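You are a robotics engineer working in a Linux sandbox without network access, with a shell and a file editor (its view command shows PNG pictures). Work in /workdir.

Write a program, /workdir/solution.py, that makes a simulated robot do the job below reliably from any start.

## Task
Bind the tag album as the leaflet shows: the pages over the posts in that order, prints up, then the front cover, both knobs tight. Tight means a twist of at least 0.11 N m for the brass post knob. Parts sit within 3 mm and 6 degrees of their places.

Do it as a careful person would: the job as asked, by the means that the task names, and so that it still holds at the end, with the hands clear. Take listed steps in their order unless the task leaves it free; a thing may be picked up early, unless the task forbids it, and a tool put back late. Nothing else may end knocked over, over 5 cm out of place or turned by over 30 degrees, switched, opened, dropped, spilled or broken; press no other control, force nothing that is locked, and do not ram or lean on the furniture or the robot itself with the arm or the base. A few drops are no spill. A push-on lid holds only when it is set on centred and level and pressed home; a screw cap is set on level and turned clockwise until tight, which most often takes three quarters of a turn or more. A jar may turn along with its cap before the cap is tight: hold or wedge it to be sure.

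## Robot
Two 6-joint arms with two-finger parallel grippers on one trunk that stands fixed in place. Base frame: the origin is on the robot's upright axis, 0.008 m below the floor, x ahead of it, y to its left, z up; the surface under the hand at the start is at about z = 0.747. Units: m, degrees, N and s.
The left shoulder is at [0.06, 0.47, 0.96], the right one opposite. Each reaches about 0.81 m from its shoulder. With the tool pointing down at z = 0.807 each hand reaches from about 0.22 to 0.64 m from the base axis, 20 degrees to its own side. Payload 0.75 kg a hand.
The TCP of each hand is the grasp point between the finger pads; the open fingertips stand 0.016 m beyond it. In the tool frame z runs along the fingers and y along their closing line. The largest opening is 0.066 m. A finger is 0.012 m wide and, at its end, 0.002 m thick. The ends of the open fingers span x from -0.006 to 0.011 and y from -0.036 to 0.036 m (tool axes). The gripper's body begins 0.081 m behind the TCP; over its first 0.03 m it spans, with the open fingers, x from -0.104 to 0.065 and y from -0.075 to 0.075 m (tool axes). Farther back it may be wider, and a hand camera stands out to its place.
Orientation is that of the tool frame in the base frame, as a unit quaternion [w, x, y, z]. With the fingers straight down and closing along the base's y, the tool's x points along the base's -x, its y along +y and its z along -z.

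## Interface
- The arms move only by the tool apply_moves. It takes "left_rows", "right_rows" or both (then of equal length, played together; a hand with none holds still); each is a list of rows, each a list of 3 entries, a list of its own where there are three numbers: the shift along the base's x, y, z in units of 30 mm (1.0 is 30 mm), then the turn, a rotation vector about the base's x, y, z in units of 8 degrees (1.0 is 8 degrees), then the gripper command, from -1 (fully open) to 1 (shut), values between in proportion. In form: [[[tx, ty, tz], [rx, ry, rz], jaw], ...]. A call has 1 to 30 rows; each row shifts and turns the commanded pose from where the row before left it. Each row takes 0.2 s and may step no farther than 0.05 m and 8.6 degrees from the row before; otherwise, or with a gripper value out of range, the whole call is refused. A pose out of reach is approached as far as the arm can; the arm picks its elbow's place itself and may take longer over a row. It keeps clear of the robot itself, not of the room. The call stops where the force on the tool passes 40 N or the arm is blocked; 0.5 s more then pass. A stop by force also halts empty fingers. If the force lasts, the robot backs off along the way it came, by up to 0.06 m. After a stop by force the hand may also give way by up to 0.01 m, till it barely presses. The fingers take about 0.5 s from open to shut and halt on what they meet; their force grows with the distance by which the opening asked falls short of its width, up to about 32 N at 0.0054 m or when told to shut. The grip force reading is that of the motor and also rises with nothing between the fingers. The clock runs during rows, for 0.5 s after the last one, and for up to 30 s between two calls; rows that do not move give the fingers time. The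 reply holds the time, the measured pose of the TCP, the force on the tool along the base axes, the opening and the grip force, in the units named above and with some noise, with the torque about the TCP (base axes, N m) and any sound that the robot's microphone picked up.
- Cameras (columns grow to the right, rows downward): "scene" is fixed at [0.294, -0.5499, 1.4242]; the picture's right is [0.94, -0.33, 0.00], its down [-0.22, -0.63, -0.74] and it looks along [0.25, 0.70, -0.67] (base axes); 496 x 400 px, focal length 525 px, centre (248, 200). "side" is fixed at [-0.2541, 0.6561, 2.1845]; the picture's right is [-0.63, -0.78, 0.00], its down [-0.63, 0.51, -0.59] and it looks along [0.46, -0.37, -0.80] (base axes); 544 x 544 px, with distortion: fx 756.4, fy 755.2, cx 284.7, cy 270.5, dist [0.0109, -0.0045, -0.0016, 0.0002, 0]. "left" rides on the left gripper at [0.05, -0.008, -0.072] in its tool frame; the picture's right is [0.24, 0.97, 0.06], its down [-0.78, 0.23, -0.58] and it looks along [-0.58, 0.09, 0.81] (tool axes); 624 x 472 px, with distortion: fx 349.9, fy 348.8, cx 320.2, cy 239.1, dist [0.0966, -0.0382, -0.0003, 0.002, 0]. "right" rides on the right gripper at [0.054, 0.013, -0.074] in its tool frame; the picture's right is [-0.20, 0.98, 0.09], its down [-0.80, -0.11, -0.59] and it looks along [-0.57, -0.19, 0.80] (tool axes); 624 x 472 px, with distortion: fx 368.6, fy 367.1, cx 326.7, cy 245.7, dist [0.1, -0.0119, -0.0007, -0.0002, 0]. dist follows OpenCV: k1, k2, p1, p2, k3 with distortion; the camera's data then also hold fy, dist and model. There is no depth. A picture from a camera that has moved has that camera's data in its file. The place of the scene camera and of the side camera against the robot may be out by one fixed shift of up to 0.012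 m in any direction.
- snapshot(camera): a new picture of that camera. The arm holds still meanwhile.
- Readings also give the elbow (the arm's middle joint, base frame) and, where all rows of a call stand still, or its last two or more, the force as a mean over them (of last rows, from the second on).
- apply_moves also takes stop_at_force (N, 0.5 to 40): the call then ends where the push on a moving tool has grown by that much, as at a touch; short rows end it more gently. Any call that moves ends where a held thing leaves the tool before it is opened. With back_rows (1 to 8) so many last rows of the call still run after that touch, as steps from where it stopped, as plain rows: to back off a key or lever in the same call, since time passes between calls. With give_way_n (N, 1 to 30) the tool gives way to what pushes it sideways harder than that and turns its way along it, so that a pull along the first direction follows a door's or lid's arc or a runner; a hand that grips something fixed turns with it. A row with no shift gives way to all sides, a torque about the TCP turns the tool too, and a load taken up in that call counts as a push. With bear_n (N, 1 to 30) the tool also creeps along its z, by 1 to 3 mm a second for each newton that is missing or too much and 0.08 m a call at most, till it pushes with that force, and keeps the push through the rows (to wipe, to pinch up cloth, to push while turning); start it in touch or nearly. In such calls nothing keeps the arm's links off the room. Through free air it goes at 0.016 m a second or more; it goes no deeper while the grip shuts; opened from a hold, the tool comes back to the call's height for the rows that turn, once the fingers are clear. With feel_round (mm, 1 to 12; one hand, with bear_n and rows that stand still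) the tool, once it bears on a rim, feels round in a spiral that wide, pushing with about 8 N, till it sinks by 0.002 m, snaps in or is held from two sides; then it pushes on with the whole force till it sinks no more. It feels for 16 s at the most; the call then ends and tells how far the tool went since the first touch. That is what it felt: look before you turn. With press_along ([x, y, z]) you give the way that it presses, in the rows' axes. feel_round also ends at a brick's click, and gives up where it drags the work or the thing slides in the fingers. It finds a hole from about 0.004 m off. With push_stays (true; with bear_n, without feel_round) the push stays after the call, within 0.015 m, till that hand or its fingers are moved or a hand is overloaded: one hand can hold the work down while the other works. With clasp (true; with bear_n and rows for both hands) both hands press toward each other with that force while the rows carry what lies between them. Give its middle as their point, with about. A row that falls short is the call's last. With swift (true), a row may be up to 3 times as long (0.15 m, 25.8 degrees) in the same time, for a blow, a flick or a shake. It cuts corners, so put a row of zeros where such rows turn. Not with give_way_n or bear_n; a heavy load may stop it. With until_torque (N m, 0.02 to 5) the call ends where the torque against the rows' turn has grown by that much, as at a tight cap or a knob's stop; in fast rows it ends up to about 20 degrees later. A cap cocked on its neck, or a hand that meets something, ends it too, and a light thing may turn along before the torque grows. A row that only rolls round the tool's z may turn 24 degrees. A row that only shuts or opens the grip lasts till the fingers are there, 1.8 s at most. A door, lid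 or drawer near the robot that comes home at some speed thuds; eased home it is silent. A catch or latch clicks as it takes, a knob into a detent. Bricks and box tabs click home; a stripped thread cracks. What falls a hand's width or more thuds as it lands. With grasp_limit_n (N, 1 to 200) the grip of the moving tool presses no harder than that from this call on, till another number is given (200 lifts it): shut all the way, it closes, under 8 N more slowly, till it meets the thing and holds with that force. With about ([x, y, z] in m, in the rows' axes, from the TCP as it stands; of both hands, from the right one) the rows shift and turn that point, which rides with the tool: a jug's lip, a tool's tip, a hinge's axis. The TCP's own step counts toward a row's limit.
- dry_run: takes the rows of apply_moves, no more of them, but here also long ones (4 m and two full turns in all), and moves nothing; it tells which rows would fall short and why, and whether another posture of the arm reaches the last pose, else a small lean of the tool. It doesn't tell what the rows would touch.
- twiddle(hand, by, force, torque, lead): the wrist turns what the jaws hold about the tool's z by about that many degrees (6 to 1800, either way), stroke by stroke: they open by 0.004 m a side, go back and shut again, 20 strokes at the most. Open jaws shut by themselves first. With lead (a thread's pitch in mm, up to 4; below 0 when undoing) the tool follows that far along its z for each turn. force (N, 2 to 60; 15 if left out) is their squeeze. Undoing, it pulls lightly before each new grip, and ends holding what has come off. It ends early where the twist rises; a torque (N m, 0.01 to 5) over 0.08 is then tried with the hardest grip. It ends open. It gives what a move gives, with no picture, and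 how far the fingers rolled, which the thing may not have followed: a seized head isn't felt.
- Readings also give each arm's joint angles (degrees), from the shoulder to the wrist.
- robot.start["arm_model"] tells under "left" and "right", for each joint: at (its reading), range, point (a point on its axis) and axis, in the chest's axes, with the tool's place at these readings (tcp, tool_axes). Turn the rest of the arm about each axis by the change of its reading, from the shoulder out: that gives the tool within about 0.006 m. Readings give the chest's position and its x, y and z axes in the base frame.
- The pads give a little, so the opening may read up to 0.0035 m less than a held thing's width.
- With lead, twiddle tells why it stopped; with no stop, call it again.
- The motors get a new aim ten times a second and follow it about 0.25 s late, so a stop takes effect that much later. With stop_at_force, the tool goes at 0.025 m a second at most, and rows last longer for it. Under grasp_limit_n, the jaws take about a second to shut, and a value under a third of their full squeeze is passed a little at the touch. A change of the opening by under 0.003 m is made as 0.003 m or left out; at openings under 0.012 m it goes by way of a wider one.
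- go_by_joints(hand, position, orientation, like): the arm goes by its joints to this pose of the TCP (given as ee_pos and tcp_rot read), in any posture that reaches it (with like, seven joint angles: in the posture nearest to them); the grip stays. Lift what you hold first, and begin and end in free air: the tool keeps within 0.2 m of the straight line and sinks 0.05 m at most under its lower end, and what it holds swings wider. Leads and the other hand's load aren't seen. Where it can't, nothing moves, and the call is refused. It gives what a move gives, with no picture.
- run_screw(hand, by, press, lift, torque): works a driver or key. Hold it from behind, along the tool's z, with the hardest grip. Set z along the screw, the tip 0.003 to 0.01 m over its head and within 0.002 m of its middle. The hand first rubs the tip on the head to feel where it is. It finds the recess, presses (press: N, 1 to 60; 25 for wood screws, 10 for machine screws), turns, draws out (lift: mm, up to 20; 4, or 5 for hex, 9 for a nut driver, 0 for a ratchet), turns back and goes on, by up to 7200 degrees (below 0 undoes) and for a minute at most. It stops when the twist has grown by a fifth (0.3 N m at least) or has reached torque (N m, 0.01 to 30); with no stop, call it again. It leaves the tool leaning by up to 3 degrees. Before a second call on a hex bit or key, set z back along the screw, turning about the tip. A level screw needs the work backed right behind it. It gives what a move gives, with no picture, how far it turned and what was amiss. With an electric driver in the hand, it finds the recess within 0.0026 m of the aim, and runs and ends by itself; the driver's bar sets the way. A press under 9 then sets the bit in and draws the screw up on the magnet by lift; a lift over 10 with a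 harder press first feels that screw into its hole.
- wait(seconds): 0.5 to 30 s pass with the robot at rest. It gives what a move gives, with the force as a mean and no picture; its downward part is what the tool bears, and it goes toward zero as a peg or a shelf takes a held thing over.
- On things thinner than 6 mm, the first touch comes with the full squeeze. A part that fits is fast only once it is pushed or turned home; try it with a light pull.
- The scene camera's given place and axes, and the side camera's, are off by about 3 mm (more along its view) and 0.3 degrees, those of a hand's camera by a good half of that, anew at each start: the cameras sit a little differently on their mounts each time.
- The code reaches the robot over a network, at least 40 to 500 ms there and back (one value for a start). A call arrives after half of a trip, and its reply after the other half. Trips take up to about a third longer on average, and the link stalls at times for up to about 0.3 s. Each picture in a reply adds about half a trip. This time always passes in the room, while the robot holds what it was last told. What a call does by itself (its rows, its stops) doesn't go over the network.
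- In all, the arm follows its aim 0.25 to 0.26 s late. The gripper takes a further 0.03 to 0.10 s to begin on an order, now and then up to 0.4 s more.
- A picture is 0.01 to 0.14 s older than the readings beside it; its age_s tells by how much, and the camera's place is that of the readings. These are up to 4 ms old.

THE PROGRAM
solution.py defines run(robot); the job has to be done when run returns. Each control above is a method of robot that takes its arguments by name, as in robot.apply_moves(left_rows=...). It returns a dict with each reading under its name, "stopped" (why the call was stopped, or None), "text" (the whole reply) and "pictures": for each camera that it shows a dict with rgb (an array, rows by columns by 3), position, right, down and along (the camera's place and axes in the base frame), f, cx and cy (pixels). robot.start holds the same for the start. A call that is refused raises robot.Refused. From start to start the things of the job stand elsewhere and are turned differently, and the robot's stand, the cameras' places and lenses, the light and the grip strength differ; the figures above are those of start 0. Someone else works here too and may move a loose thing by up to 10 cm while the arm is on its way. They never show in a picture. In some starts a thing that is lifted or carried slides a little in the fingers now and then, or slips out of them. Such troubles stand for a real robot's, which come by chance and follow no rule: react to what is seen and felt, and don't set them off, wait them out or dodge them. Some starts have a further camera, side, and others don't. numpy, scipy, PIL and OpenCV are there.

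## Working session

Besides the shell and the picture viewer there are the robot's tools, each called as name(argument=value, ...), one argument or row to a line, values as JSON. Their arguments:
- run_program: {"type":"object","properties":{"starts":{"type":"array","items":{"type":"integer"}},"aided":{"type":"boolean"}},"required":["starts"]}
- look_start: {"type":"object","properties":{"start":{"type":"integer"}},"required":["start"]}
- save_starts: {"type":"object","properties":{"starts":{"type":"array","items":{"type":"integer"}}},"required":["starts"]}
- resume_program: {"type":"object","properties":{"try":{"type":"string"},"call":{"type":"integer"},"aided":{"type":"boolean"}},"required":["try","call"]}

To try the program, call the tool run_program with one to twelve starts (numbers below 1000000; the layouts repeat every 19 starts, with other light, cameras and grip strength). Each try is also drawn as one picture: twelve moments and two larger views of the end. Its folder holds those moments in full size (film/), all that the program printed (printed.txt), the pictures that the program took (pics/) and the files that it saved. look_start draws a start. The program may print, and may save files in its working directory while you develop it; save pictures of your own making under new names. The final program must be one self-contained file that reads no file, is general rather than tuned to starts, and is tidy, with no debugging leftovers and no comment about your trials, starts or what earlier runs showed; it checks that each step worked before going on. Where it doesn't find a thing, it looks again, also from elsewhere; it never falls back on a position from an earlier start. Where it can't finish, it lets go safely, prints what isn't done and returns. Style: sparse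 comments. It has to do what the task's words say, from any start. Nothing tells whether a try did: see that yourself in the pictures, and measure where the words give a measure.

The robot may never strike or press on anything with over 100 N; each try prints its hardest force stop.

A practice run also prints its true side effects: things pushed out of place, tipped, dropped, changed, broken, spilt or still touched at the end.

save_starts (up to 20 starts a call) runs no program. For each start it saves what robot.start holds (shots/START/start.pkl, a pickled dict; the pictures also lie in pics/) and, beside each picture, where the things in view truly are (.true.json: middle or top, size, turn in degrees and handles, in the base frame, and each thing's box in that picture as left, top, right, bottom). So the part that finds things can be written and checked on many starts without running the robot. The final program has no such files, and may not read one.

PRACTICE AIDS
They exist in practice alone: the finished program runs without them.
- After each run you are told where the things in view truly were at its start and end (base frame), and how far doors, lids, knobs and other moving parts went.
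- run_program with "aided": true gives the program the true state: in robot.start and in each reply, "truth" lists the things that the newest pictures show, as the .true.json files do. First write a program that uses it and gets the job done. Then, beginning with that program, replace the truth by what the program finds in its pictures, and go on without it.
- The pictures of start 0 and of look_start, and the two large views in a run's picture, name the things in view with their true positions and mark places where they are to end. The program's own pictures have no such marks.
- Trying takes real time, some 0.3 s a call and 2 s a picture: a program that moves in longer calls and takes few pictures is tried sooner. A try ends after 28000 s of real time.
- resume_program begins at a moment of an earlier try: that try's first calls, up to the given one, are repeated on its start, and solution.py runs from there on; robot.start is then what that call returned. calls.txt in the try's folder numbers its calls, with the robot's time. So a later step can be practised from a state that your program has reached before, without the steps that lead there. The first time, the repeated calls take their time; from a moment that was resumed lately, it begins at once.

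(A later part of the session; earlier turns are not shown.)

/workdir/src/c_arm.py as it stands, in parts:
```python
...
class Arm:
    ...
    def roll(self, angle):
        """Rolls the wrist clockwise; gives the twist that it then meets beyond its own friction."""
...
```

```bash
cd /workdir && cat > dev/t97.py <<'E'
import pickle,sys,glob,numpy as np
from scipy.spatial.transform import Rotation
np.set_printoptions(precision=1,suppress=True,linewidth=220)
run,lo,hi=sys.argv[1],int(sys.argv[2]),int(sys.argv[3])
L=[e for e in pickle.load(open(glob.glob(f'/workdir/runs/{run}*')[0]+'/log.pkl','rb')) if e['kind']=='apply_moves' and lo<=e['n']<=hi]
for i in range(1,len(L)):
    for s in 'left','right':
        w=lambda j:L[j]['r'][s+'_grip_width']
        if w(i-1)>.03 and .012<w(i)<.021:
            j=i
            while j+1<len(L) and w(j+1)<.022: j+=1
            if j+1>=len(L): continue
            R=lambda k:Rotation.from_quat(np.roll(L[k]['r'][s+'_tcp_rot'],-1)).as_matrix()
            p=lambda k:np.array(L[k]['r'][s+'_ee_pos'])*1000; f=lambda k:np.array(L[k]['r'][s+'_wrist_force'])
            T=[-R(k)[:,2]@L[k]['r'][s+'_ft_torque'] for k in range(i,j+1)]
            print(L[i]['n'],s[0],'shut',p(i)-p(i-1),(f(i)-f(i-1)).round(),'run',p(j)-p(i),'open',p(j+1)-p(j),(f(j+1)-f(j)).round(),'T',' '.join('%.0f'%(100*t) for t in T[:11]),'..%.0f'%(100*max(T)))
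E
echo 054; python3 dev/t97.py 054 574 1200;echo 053; python3 dev/t97.py 053 574 1300; echo 35004; python3 dev/t97.py 056_start35004 830 1260 | grep " r "; echo 35003; python3 dev/t97.py 056_start35003 1110 1290; echo 049;  python3 dev/t97.py 049_start30119 530 574;  python3 dev/t97.py 049_start30112 540 580
```

```text
054
597 l shut [ 0.1  0.1 -0.1] [-0.  0. -0.] run [ 0.1  0.  -0.1] open [ 0.   0.  -0.1] [ 1. -1.  0.] T -7 10 14 13 14 14 13 15 11 14 16 ..16
641 l shut [ 0.1  0.1 -0.2] [-1.  2.  1.] run [-0.3  0.4 -0.2] open [ 0.1  0.2 -1.2] [ 1.  1. -2.] T -0 13 14 17 13 16 14 15 12 16 17 ..20
688 l shut [-0.1  0.1 -0.1] [-1. -1.  0.] run [-0.1 -0.4 -0.4] open [ 0.1 -0.3  0. ] [ 3. -6. -7.] T -3 15 11 10 8 16 18 21 1 ..21
712 l shut [ 0.2  0.3 -0.7] [-1.  4.  1.] run [-0.2 -1.   0.1] open [-0.1 -0.1  0. ] [ 4. -6. -1.] T 4 16 12 10 3 12 12 22 18 13 ..22
742 l shut [ 0.   0.1 -0.2] [-0. -1.  2.] run [ 0.3 -0.5 -1. ] open [-0.1 -0.1  0. ] [ 1. -1. -5.] T -3 2 11 15 8 7 11 18 22 17 2 ..22
782 r shut [0.  0.1 0. ] [ 2. -1. -0.] run [-237.3  321.8   37.1] open [0. 0. 0.] [ 1. -1. -2.] T -3 1 5 1 -3 1 2 -0 -3 -3 -2 ..5
827 r shut [ 0.7 -0.2 -0.1] [3. 2. 0.] run [-0.5 -0.4 -1.1] open [0. 0. 0.] [ 0. -1. -1.] T 3 3 -3 2 3 6 3 7 -5 5 3 ..7
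845 r shut [-0.1  0.  -0.2] [-1.  0.  1.] run [ 0.2 -0.1 -0.6] open [0. 0. 0.] [1. 7. 1.] T -6 6 1 8 -1 5 4 -0 7 3 -0 ..8
868 r shut [-0.5 -0.5 -1. ] [-2. -2. -1.] run [-0.2  0.3 -0.6] open [ 0.   0.  -0.1] [2. 4. 1.] T 1 -4 1 -0 3 2 -0 1 3 -2 7 ..7
891 r shut [ 0.3 -0.2  0. ] [-2. -2. -0.] run [ 0.3  0.1 -0.6] open [0. 0. 0.] [-0. -1.  1.] T -0 2 1 3 -2 3 2 3 2 1 2 ..3
918 r shut [-0.4 -0.6 -1. ] [-3. -3. -1.] run [ 0.4  0.2 -0.3] open [ 0.  -0.4  0. ] [ 0. -2. -1.] T 2 1 0 -1 0 -2 3 2 1 3 1 ..3
940 r shut [ 0.1 -0.1  0. ] [2. 4. 0.] run [-0.1 -0.3 -0.5] open [0. 0. 0.] [-1. -3. -3.] T 0 -1 -1 -2 -1 2 -1 -3 -1 0 1 ..4
963 r shut [-0.2 -0.4 -0.2] [1. 0. 0.] run [-0.3  0.2 -0.3] open [ 0.7 -0.3  0. ] [ 1. -0.  2.] T -0 6 4 2 -1 -0 4 -1 2 4 2 ..13
986 r shut [0. 0. 0.] [1. 3. 0.] run [ 0.4  0.1 -0.1] open [0.1 0.1 0. ] [1. 2. 1.] T 3 15 12 11 7 14 23 -1 ..23
1019 l shut [-0.4  0.2 -0.7] [-2.  4.  0.] run [-0.2 -0.4  0. ] open [ 0.1 -0.1  0. ] [-0. -0. -0.] T 0 11 5 6 13 19 19 22 7 ..22
1040 l shut [0.  0.  0.1] [-2.  2.  6.] run [-1.3 -1.2  0.3] open [0.5 0.6 0. ] [-0.  3. -1.] T -11 -0 7 12 12 13 20 18 4 2 -7 ..20
1068 l shut [0.2 0.1 0. ] [-0.  0.  0.] run [ 0.  -0.1  0. ] open [-0.1 -0.2  0. ] [ 3. -6. -3.] T -7 13 14 8 8 20 21 4 ..21
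1086 l shut [ 0.3 -0.6  0. ] [0. 0. 0.] run [-0.4  0.  -0.2] open [0. 0. 0.] [ 0.  0. -1.] T -8 9 4 12 13 19 21 2 ..21
1104 l shut [ 0.   0.1 -0.3] [-1. -0.  0.] run [-0.3 -0.2 -0.7] open [-0.3  0.7  0. ] [ 0.  2. -3.] T -1 -3 6 4 7 15 18 24 14 4 ..24
1146 r shut [ 0.2 -0.2  0. ] [ 2.  1. -1.] run [-0.2  0.3 -0.2] open [0. 0. 0.] [-1. -2. -0.] T 2 4 7 4 5 6 8 10 6 6 7 ..12
053
611 l shut [-0.1  0.7 -0.9] [-2.  4.  0.] run [ 0.  -0.4 -0.4] open [0. 0. 0.] [ 2. -5.  1.] T -2 10 14 10 9 13 10 11 20 16 9 ..26
671 l shut [ 0.2  0.3 -0.7] [-2.  3. -2.] run [ 0.2 -0.2 -0.2] open [-0.7 -0.3  0. ] [-1. -1. -2.] T -4 6 17 18 23 4 ..23
701 r shut [-0.4 -0.5 -0.5] [-9. -1.  1.] run [-350.2  185.9   -8.6] open [0. 0. 0.] [-0. -0. -1.] T -2 -1 -2 -0 1 -1 -1 3 ..3
723 r shut [ 0.1 -0.2 -0.1] [ 1. -1.  0.] run [-16.  122.4  48.4] open [0.5 0.5 0. ] [3. 8. 1.] T 1 -0 3 -1 -0 1 -2 1 2 2 2 ..3
778 r shut [ 0.4 -1.7 -0.5] [-0. -1.  2.] run [-1.7  0.7 -0.9] open [0.2 0.  0. ] [ 4.  5. -2.] T -0 5 2 8 4 11 7 0 -3 -2 1 ..11
800 r shut [-0.1 -0.5 -0.7] [-1. -5.  1.] run [ 0.4 -0.2 -0.7] open [0.5 0.6 0. ] [ 0.  4. -6.] T 3 3 4 1 3 -1 7 -3 7 2 5 ..7
823 r shut [0. 0. 0.] [2. 2. 1.] run [ 0.6 -0.4 -0.7] open [-0.2  0.5  0. ] [0. 0. 0.] T 1 3 3 2 6 1 2 -0 3 3 -0 ..6
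846 r shut [ 0.1 -0.2  0. ] [ 1.  1. -0.] run [-1.1  0.  -0.7] open [0.2 0.1 0. ] [ 4.  9. -1.] T 6 2 3 1 3 4 2 5 8 4 0 ..8
864 r shut [ 0.3 -0.1  0. ] [-0.  0. -0.] run [-0.6  0.3 -0.9] open [0.5 0.6 0.2] [ 1. -1. -4.] T -1 5 0 -0 3 5 5 4 5 3 -1 ..6
885 r shut [-0.1  0.1 -0.1] [-1. -3.  0.] run [-0.2  0.3 -0.7] open [-0.2 -0.5  0. ] [-2. -5. -1.] T 0 5 1 6 2 -2 5 6 -1 1 0 ..6
903 r shut [ 0.2 -0.3  0. ] [ 1.  1. -1.] run [-0.6  0.2 -0.6] open [-0.1 -0.2  0. ] [1. 1. 2.] T 3 9 2 7 5 2 8 5 2 4 1 ..9
931 r shut [ 0.1 -0.2  0. ] [ 0.  2. -1.] run [-0.8 -1.2 -0.5] open [ 0.4 -0.1  0. ] [ 1.  6. -5.] T 2 1 3 2 5 4 6 29 30 27 28 ..30
971 r shut [ 1.2 -1.3  0. ] [-0. -0. -2.] run [ 0.7 -0.3 -0.4] open [-0.8  0.4  0.1] [ 0.  0. -0.] T 3 15 12 18 18 21 17 1 ..21
988 r shut [ 0.8 -0.8  0.1] [ 0. -1. -0.] run [ 1.5  0.2 -0.2] open [ 0.4 -0.1 -0.1] [ 0.  6. -1.] T -1 8 18 19 20 16 -0 -11 ..20
1013 r shut [ 0.7 -1.1 -0.5] [ 1.  1. -1.] run [1.3 0.  0.2] open [-1.   0.4  0. ] [-2.  1. -1.] T 1 13 12 15 21 15 17 -8 ..21
1060 l shut [0.2 0.1 0. ] [ 2. -5.  2.] run [0.9 0.  0.1] open [0.1 0.  0. ] [ 0.  1. -1.] T -3 12 10 7 16 22 23 1 ..23
1110 r shut [ 1.7 -1.7  0.1] [ 0. -1. -0.] run [ 0.6 -0.4 -0.8] open [-0.3  0.1  0. ] [ 0.  4. -0.] T 1 9 12 13 15 17 -1 -13 ..17
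1138 r shut [ 1.6 -1.4  0.1] [1. 1. 0.] run [ 0.6 -0.1 -0.4] open [0.6 0.4 0.1] [ 2.  8. -2.] T -2 11 16 15 16 15 16 5 ..16
1155 r shut [ 0.9 -0.9  0. ] [ 0. -0. -1.] run [ 1.5  0.1 -0.1] open [-2.1  0.4 -0.1] [-2.  0. -1.] T -3 4 13 11 16 15 20 -2 -2 ..20
1197 l shut [ 0.5  0.2 -0.1] [1. 1. 1.] run [ 0.8 -0.3  0. ] open [ 0.3  0.2 -0.1] [ 1. -5. -3.] T -3 6 5 9 11 9 12 7 10 5 11 ..28
1258 r shut [ 1.1 -0.8  0.5] [2. 2. 2.] run [ 0.4 -0.3 -0.4] open [ 0.8  0.4 -0.3] [ 2.  7. -1.] T 2 6 3 10 14 21 20 4 ..21
35004
847 r shut [-0.1  0.1  0. ] [1. 3. 1.] run [-0.6  0.4  0.1] open [0.1 0.3 0. ] [-2.  0.  0.] T -7 8 12 20 19 20 -1 ..20
932 r shut [-0.1 -0.4 -0.6] [-0. -2.  0.] run [0.3 0.  0. ] open [ 0.  -0.1 -0.4] [-0.  0. -2.] T 0 8 20 13 17 7 4 5 13 16 18 ..20
949 r shut [0.  0.1 0. ] [2. 2. 3.] run [ 1.7 -0.2  0.1] open [-0.9  0.   0. ] [-0. -2. -0.] T -1 8 20 17 11 13 5 1 6 17 22 ..22
1049 r shut [-0.1  0.   0. ] [1. 2. 1.] run [ 2.  -0.6  0. ] open [-0.6  0.  -1.4] [-1. -1. -2.] T -1 11 7 1 9 9 12 17 -5 -8 ..17
1067 r shut [-0.1  0.   0. ] [1. 1. 1.] run [ 1.4 -0.5 -0.1] open [-0.7  0.4 -0.1] [-0. -1. -2.] T -5 13 7 2 4 12 10 15 5 -2 ..15
1083 r shut [0.  0.1 0. ] [1. 4. 2.] run [ 1.6 -0.5 -0.2] open [-0.7  0.8  0. ] [ 1.  0. -2.] T -1 11 13 10 3 12 16 17 19 9 3 ..19
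1097 r shut [ 0.2 -0.2  0. ] [1. 2. 0.] run [ 1.8 -0.3  0.1] open [-0.5  0.5 -0.1] [-0.  1. -2.] T 6 12 9 4 6 8 14 18 12 -5 ..18
1187 r shut [ 1.1 -0.9 -0.8] [ 0. -3.  1.] run [ 1.3 -0.3  0.1] open [-1.9  0.4 -0.9] [-0.  0. -0.] T 2 16 8 2 7 -2 ..16
1199 r shut [ 0.1  0.  -0.2] [-2. -2.  3.] run [2.1 0.5 0.3] open [-1.4  0.2 -0.3] [-2. -1. -2.] T 4 14 14 14 1 -2 ..14
1212 r shut [ 0.1 -0.5 -0.5] [ 0. -2. -1.] run [ 0.7 -1.1 -0.5] open [-0.6  1.3  0.1] [ 0.  2. -2.] T 6 4 4 6 8 2 5 12 10 10 4 ..12
1229 r shut [0. 0. 0.] [-0. -1.  0.] run [ 1.8 -0.9 -0.1] open [-0.8  0.4 -0.2] [-1.  1.  0.] T -0 7 10 8 9 5 9 12 2 12 7 ..12
1244 r shut [-0.3  0.1  0.3] [-1. -2.  1.] run [ 0.6  0.  -0.1] open [-0.1 -0.2  0. ] [-2. -2.  2.] T -5 -2 5 17 25 5 ..25
35003
1123 l shut [-0.2  0.2 -0.4] [-2. -1.  0.] run [-1.4 -1.2 -0.1] open [1.3 0.3 0.2] [ 1.  4. -2.] T 0 6 12 17 19 12 3 -8 ..19
1139 l shut [0.  0.1 0. ] [-1.  2.  0.] run [-2.  -1.2 -0.2] open [ 1.6  1.8 -1.6] [ 3. -3. -3.] T 3 9 13 12 17 8 2 3 -4 ..17
1151 l shut [ 0.5  0.3 -0.2] [-2.  4. -1.] run [-0.3 -0.2  0. ] open [-0.7 -0.2 -0.3] [-0. -1. -1.] T 0 7 6 20 22 2 ..22
1185 r shut [ 0.4 -0.5  0. ] [ 1. -1. -0.] run [ 0.9 -0.8 -0.3] open [-0.3  0.1 -0.1] [-0. -0. -0.] T 1 9 7 5 9 15 16 21 3 -6 ..21
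1204 r shut [ 0.1 -0.1  0. ] [0. 2. 2.] run [ 0.1 -0.4 -0.2] open [-0.4 -0.3 -1. ] [ 1.  1. -1.] T 0 13 10 1 9 13 25 8 ..25
1256 l shut [ 0.   0.2 -0.2] [ 0. -0.  1.] run [ 0.4  0.1 -0.1] open [ 0.2  0.3 -1.5] [ 1. -1. -2.] T -2 9 8 7 12 12 13 12 13 10 11 ..13
1273 l shut [ 1.6 -0.1  0. ] [ 3. -3.  3.] run [-2.3 -0.4 -0.2] open [ 0.  -0.1  0. ] [-0.  1.  0.] T -2 12 8 12 7 16 12 14 15 8 0 ..16
049
539 l shut [ 0.2  0.  -0.2] [0. 2. 2.] run [ 0.7  0.  -0.1] open [-0.7  1.2 -1.9] [-0.  1. -0.] T -1 6 6 4 9 10 8 11 10 8 12 ..12
564 l shut [-0.4  0.1 -0.3] [-1.  0.  1.] run [ 0.  -0.5  0. ] open [0. 0. 0.] [-0.  0. -1.] T 3 13 21 24 6 ..24
546 l shut [0.3 0.1 0. ] [ 1. -1.  0.] run [ 0.5  0.2 -0.6] open [ 0.3 -0.9  0.1] [ 3. -4. -2.] T 6 5 -2 -1 2 4 4 0 3 4 1 ..6
564 l shut [-0.4 -0.3 -0.2] [ 2. -4. -2.] run [ 0.2  0.9 -0.1] open [-0.4  0.9  0.4] [-1.  1.  0.] T 1 2 1 4 7 5 24 24 27 18 4 ..27
```

```bash
cd /workdir && ls && wc -l src/*.py && cat dev/build.sh && cat src/g_job.py
```

```text
__pycache__
dev
final_v1.py
old
pics
runs
shots
solution.py
src
src_ctx10
src_ctx2
src_ctx5
src_ctx6
src_ctx7
src_ctx8
start0
v
   93 src/a_base.py
  432 src/b_vision.py
  305 src/c_arm.py
  102 src/d_scene.py
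  332 src/e_bench.py
  242 src/f_hands.py
  389 src/g_job.py
 1895 total
#!/bin/bash
cd /workdir
if [ -z "$1" ]; then cat src/[a-z]_*.py > solution.py; else cat src/[a-z]_*.py dev/hooks.py "$@" > solution.py; fi
python3 -m py_compile solution.py && wc -l solution.py


# ---------------------------------------------------------------- the job

WORKPLACE = (0.31, 0.0)
WIND, ENTERED = 150 * DEG, 1.8 * MM
SEATED, TIGHT, AMPLY_TIGHT = 0.06, 0.12, 0.17
TRIES, FIRM_CHECKS = 16, 4


class Job(Hands):
    def __init__(self, robot):
        super().__init__(robot)
        self.binder, self.firm_in_a_row = None, 0

    def attempt(self, step, *args):
        """Does a step, and after any trouble frees the hands and begins it anew."""
        trouble = None
        for _ in range(TRIES):
            try:
                if trouble:
                    self.free_hands()
                return step(*args)
            except Trouble as error:
                trouble = error
        raise trouble

    def free_hands(self):
        self.binder = None
        for arm in sorted(self.arms, key=lambda arm: arm.bracing):
            part = arm.load
            if part and arm.grip(0) > 8 * MM:
                for T in self.free_places(arm, part):
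                    if arm.load and arm.can(T @ inv(arm.held)):
                        self.put(arm, T)
                if arm.load:
                    self.touch_down(arm, self.table)
            if arm.load:
                self.let_go(arm)
                part.T, part.lost = flat(np.r_[part.T[:2, 3], self.table + part.shape.thick], yaw_of(part.T)), True
            elif arm.bracing:
                self.unbrace(arm)
            elif arm.opening < NARROW:
                arm.grip(NARROW)
            self.rise(arm)

    def over_album(self, arm):
        hands = [tips_at(self.album.T[:3, 3], yaw_of(self.album.T) + side * 90 * DEG) for side in (-1, 1)]
        return arm.within_reach(min(hands, key=lambda T: abs(heading(T))))

    def see_album(self, arm):
        arm.opening = OPEN
        view = self.inspect(arm, self.album, self.over_album(arm))
        self.level_album(arm)
        return view

    def level_album(self, arm):
        """Takes the album's height as the median of what this arm has seen."""
        arm.levels.append(self.album.T[2, 3])
        self.album.T[2, 3], self.binder = np.median(arm.levels), arm
        if self.better_places():
            raise Trouble('the album has moved')

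    def better_places(self):
        """Where the album should go, if it isn't there: lengthwise for the pages, crosswise for the knobs."""
        if self.front in self.stack:
            T = flat((*WORKPLACE, self.table + BACK.thick * self.scale), 0)
            return [T] if strays(T, self.album.T, slack(22, 25, 20, 11)) else []
        return self.lying(self.album, [WORKPLACE]) if norm(self.album.T[:2, 3] - WORKPLACE) > 0.03 else []

    def bring_album(self):
        self.find(self.album)
        places = self.better_places()
        if places:
            other = self.in_the_way(self.album, places[0])
            if other:
                self.carry(other, self.free_places)
            self.arms[0].levels, self.arms[1].levels = [], []
            self.carry(self.album, lambda arm, part: places)

    def fetch(self, part, seats):
        """Takes a part so that it can be set down in one of these poses on the album."""
        def goals(arm):
            return [[raised(self.album.T @ seat, dz) for dz in (self.height() - 0.04, 0.015)] for seat in seats]

        self.find(part)
        if not self.choose(part, goals):
            self.carry(part, self.free_places)
        plan = self.choose(part, goals)
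        if plan is None:
            raise Trouble(f'{part.name} cannot be brought to the album')
        arm, grasp, _ = plan
        if arm is not self.binder:
            self.see_album(arm)
        self.take(arm, part, grasp)
        return arm

    def fit_posts(self, views, which):
        """The posts' fit where they are expected, unless one that sets out from nearby is clearly better."""
        above = self.height() + 0.5 * MM if self.front in self.stack else -np.inf
        poses = [self.album.T] + [shift(*d) @ self.album.T for d in ring(6) * 4 * MM]
        fits = [BrassFit(views, self.posts(which), T, slack(3, 0.4, 0.1, 1.5), (14, 8, 5, 3, 3), above) for T in poses]
        return max(fits, key=lambda fit: fit.hits.sum() + 8 * (fit is fits[0]))

    def see_posts(self, arm, seat, which):
        """Measures the posts from close by, past the part in the hand."""
        tips = (HOLES + Z * POST_H) * self.scale
        rims = apply(self.album.T, tips)[:, None] + ring(8) * 4 * MM
        views, unseen = [], which
        for span, k in itertools.product((0.05, 0.09), which):
            if k not in unseen:
                continue
            over = raised(self.album.T @ seat, 13 * MM) @ inv(arm.held)
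            T = next(self.vantages(arm, over, rims[k], span, 250 * span), None)
            if T is None:
                raise Trouble(f'{arm.load.name} has turned in the hand')
            if norm(arm.at()[:2, 3] - over[:2, 3]) > 0.1:
                self.travel(arm, self.aloft(arm, T))
            arm.go(T, speed=0.5)
            view = arm.look()
            if self.in_hand(arm, view):
                self.blot_load(arm, view)
                views.append(view)
                posts = self.fit_posts(views, which)
                unseen = [k for k, hits in zip(which, posts.hits) if hits < 10 or not any(
                    v.shows(v.pix(apply(inv(v.T), rims[k]))).all()
                    and brass_share(v, apply(posts.T, tips[k]) + ring(8) * POST_R) > 0.15 for v in views)]
        if unseen == which:
            raise Trouble('the posts are not where they were')
        self.album.T = levelled(posts.T)

    def offer(self, arm, seat, which):
        """Brings the held part's holes over the tips of these posts; gives the holes' middle and the tips' height."""
        self.see_posts(arm, seat, which)
        tip = (HOLES[which].mean(0) + Z * POST_H) * self.scale
        entry, point = self.album.T @ seat @ inv(arm.held), apply(arm.held @ inv(seat), tip)
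        z = apply(self.album.T, tip)[2]
        self.lower(arm, entry, point, 1.2 * MM, 10 * MM)
        arm.swing(point, z + 4 * MM)
        arm.aim(entry, point, 0.6 * MM)
        return point, z

    def thread(self, arm, part, seat):
        """Slides a held part over the posts and down to the stack."""
        for _ in range(3):
            point, z = self.offer(arm, seat, BOTH)
            if arm.swing(point, z - 6.5 * MM, True) > z - 4.5 * MM:
                arm.swing(point, z - 7.5 * MM, True, 1.5 * MM)
            seen = self.in_hand(arm, arm.look())
            if seen and apply(part.T, (HOLES - Z * part.shape.thick) * self.scale)[:, 2].max() < z - 3 * MM:
                break
            arm.swing(point, z + 13 * MM)
        else:
            raise Trouble(f'{part.name} does not go over the posts')
        goal = raised(self.album.T, self.height() + part.shape.thick * self.scale) @ inv(arm.held)
        floor = self.album.T[2, 3] + self.height() + 6 * MM * abs(goal[2, 0])
        arm.go(raised(goal, max(floor - apply(goal, TIPS)[2], 0) + 3 * MM), speed=0.15, touching=True)
        self.let_go(arm)

    def bind(self, part):
        """Lays a page or the front cover on the stack."""
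        self.find(part)
        if not self.on_posts(part):
            if norm((part.T - self.album.T)[:2, 3]) < 0.09:
                self.carry(part, self.free_places)
            self.bring_album()
            seat = shift(z=(POST_H + part.shape.thick) * self.scale)
            self.thread(self.fetch(part, [seat]), part, seat)
        arm = min(self.arms, key=lambda arm: norm(arm.tips() - part.T[:3, 3]))
        self.stack.append(part)
        try:
            part.T = raised(self.album.T, self.height())
            self.inspect(arm, part, self.over_album(arm))
            if not self.on_posts(part):
                raise Trouble(f'{part.name} is not on the posts')
            if part.T[2, 3] > self.album.T[2, 3] + self.height() + 2.5 * MM or tilt_of(part.T) > 4 * DEG:
                spine = apply(part.T, HOLES.mean(0) * 0.6)
                self.stroke(spine, np.r_[spine[:2], self.album.T[2, 3] + self.height()], heading(self.over_album(arm)))
                raise Trouble(f'{part.name} sticks on the posts')
        except Trouble:
            self.stack.pop()
            raise
        arm.levels.append(part.T[2, 3] - self.height())
        self.album.T = flat(np.r_[part.T[:2, 3], np.median(arm.levels)], yaw_of(part.T))

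    def wound_back(self, arm, T):
        """This hand pose, rolled back as far as the wrist allows."""
        return arm.at(np.r_[arm.solve(T)[:5], -WIND * arm.spin])

    def set_on(self, arm, seat, k, stir=0.0):
        """Lowers the knob on a post and leans on it; tells how far below the post's tip its foot has got."""
        held = arm.held
        point, z = self.offer(arm, seat, [k])
        if arm.swing(point, z - 6 * MM, True) > z - ENTERED and stir:
            arm.swing(point, z - 5 * MM, True, stir)
        arm.press(3)
        self.in_hand(arm, arm.look())
        if strays(held, arm.held, slack(1.2, 1, 5, 5)):
            raise Trouble('the knob has slid in the hand')
        return z - apply(arm.at(), point)[2]

    def cap(self, k):
        """Starts a knob on a post. A touch with the knob's rim first tells how deep it sits in the fingers."""
        top = (HOLES[k] + Z * (POST_H + KNOB.thick)) * self.scale
        self.find(self.knob)
        for _ in range(4):
            if tilt_of(self.knob.T) > 45 * DEG:
                self.stand_up(self.knob)
        arm = self.fetch(self.knob, [flat(top, yaw * DEG) for yaw in (0, 90, -90)])
        arm.held, hand = squared(arm.held, 1), self.wound_back(arm, tips_at(apply(self.album.T, top)))
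        seat = flat(top, yaw_of(inv(self.album.T) @ hand @ arm.held))
        depth = self.set_on(arm, seat @ shift(y=4.5 * MM), k)
        if abs(depth) > 3.5 * MM:
            raise Trouble('the knob does not meet its post')
        sight = apply(arm.held, -Z * KNOB.thick / 2) - arm.eye()[:3, 3]
        arm.held = shift(*-sight * depth / sight[2]) @ arm.held
        for aside in (0, 0), (0, 0), (1, 0), (-1, 0), (0, 1), (0, -1):
            arm.swing(TIPS, arm.tips()[2] + 12 * MM)
            if ENTERED < self.set_on(arm, seat @ shift(*np.array(aside) * MM), k, 1.2 * MM) < 6 * MM:
                break
        else:
            raise Trouble('the knob does not go on its post')
        arm.roll(WIND - arm.winding())
        arm.press(0)
        self.let_go(arm)
        self.knob = Part(KNOB, None, self.knob.name)

    def capped(self, arm, k):
        """Whether a knob shows on post k."""
        for _ in range(3):
            view = self.see_album(arm)
            T, body = shift(*self.post_points([k], self.height() + 16 * MM)[0]), KNOB.body * self.scale
            if view.shows(view.pix(apply(inv(view.T) @ T, body))).mean() > 0.85:
                break
        return BrassFit([view], [body], T, slack(2, 2, 0.1, 0.1)).hits[0] >= 19

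    def brace(self, arm, k):
        """Holds the album on the table by the end far from post k, leaning out of the other hand's way."""
        end = -np.sign(HOLES[k, 1])
        grasp = tips_at([0, end * 37 * MM * self.scale, 0], end * 90 * DEG, -43 * DEG)
        self.seize(arm, self.album, grasp)
        arm.bracing = True
        if abs(arm.width - 2 * BACK.half[0] * self.scale) > 5 * MM:
            raise Trouble('the album is not in the hand')

    def unbrace(self, arm):
        self.withdraw(arm.other)
        arm.grip(OPEN)
        arm.bracing = False
        arm.go(arm.at() @ shift(z=-0.05), speed=0.3)

    def reach_knob(self, arm, k):
        """Brings the open fingers over a knob on its post; gives their tips' place in the bracing hand's frame."""
        def hand():
            return tips_at(self.post_points([k], self.height() + 6 * MM)[0], -arm.sign * 90 * DEG)

        arm.opening = OPEN
        self.travel(arm, self.aloft(arm, hand()))
        if not self.spot(self.album, arm.look()):
            raise Trouble('the album is not where it was')
        self.level_album(arm)
        arm.opening = NARROW
        self.lower(arm, hand(), TIPS, 1.5 * MM, 16 * MM)
        return apply(inv(arm.other.at()) @ hand(), TIPS)

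    def grip_knob(self, arm, centre):
        """Winds the wrist back and takes a new grip, centred and clear of the cover."""
        arm.roll(-WIND - arm.winding())
            goal = apply(arm.other.at(), centre)
            if norm((goal - arm.tips()) @ arm.at()[:3, :3] / [1, 1.3, 1.6]) < (1.1 + 0.2 * n) * MM:
                break
            if n == 6:
                raise Trouble('the fingers do not get round a knob')
            self.lower(arm, self.wound_back(arm, tips_at(goal)), TIPS, 0.6 * MM, 15 * MM)
            arm.swing(TIPS, goal[2] + 5 * MM)
            arm.swing(TIPS, goal[2], True)
        if abs(arm.grip(0, HARDEST) - 2 * KNOB.half[0] * self.scale) > 3 * MM:
            raise Trouble('the knob is not on its post')

    def run_down(self, arm, centre):
        """Turns the knob while it runs freely; gives the twist at the end and the centre that the hand circled."""
        poses, twist = [], 0
        while arm.winding() < WIND - 8 * DEG and twist < SEATED:
            poses.append(inv(arm.other.at()) @ arm.at())
            twist = arm.roll(min(22 * DEG, WIND - arm.winding()))
            if twist > SEATED:
                twist = min(twist, arm.roll(4 * DEG) * 1.3)
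            else:
                arm.idle_torques.append(arm.torque)
        if len(poses) > 7:
            poses = arm.other.at() @ poses
            rows = np.vstack([np.c_[np.eye(2), T[:2, :2]] for T in poses])
            circle = np.linalg.lstsq(rows, np.ravel([apply(T, TIPS)[:2] for T in poses]), rcond=None)[0]
            centre = apply(inv(arm.other.at()), np.r_[circle[:2], apply(arm.other.at(), centre)[2]])
        return twist, centre

    def tighten(self, arm, centre):
        """Turns a seated knob till it is amply tight or the fingers slip; gives the highest twist and the play."""
        def offset():
            return apply(inv(arm.at()) @ arm.other.at(), centre)[0]

        start, twists, best, play = offset(), [arm.roll(4 * DEG)], 0, 0
        for _ in range(11):
            if best >= AMPLY_TIGHT or abs(offset() - start) > 1.8 * MM or arm.winding() > WIND + 8 * DEG:
                break
            twists.append(arm.roll(4 * DEG))
            best = max(best, np.mean(twists[-2:]))
            play += 4 * DEG * (best < TIGHT)
        return best, play

    def screw(self, arm, k, twist):
        """Turns a knob till it is tight, with the album held by the other hand; tells whether it was so at once."""
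        self.brace(arm.other, k)
        centre = self.reach_knob(arm, k)
        twists, turned = [0], 0
        for _ in range(24):
            self.grip_knob(arm, centre)
            if twist < SEATED:
                twist, centre = self.run_down(arm, centre)
            turned += WIND + arm.winding()
            if twist >= SEATED:
                twist, play = self.tighten(arm, centre) if arm.winding() < WIND - 20 * DEG else (SEATED, 0)
                turned += play * (max(twists) < TIGHT)
            arm.roll(-1 * DEG)
            arm.grip(NARROW)
            if twist >= AMPLY_TIGHT or min(twist, max(twists[-3:])) >= TIGHT:
                self.unbrace(arm.other)
                return turned < 22 * DEG
            twists.append(twist)
        raise Trouble('a knob does not get tight')

    def knob_arm(self, k):
        self.bring_album()
        return self.nearest_arms(shift(*self.post_points([k], 0)[0]))[0]

    def fasten(self, k):
        """Puts a knob on post k, unless one is there, and screws it down."""
        arm, twist = self.knob_arm(k), SEATED
        if not self.capped(arm.other, k):
            self.cap(k)
            twist = 0
            if not self.capped(arm.other, k):
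                raise Trouble('the knob has not stayed on its post')
        self.screw(arm, k, twist)

    def retighten(self, k):
        arm = self.knob_arm(k)
        self.see_album(arm.other)
        self.firm_in_a_row = self.firm_in_a_row + 1 if self.screw(arm, k, SEATED) else 0

    def withdraw(self, arm):
        self.rise(arm)
        self.dismiss(arm)
        arm.play()

    def park(self):
        for arm in self.arms:
            self.withdraw(arm)

    def steps(self):
        yield 'finding the parts', self.survey
        yield 'reading the leaflet', self.read_leaflet
        for part in [*self.pages, self.front]:
            yield f'laying {part.name}', self.bind, part
        knobs = list(enumerate(('the first knob', 'the second knob')))
        for k, name in knobs:
            yield f'screwing {name} on', self.fasten, k
        # The stack settles under the knobs, so they are tightened by turns till neither gives any more.
        for k, name in knobs * 6:
            if self.firm_in_a_row < FIRM_CHECKS:
                yield f'retightening {name}', self.retighten, k
        yield 'clearing the hands', self.park


def run(robot):
    job = Job(robot)
    for name, *step in job.steps():
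        try:
            job.attempt(*step)
        except (Trouble, robot.Refused) as trouble:
            print(f'Not done: {name} and all that follows it, since {trouble}.')
            try:
                job.attempt(job.free_hands)
                job.attempt(job.park)
            except (Trouble, robot.Refused):
                print('Not done: clearing the hands.')
            return
    print('The album is bound.')
```

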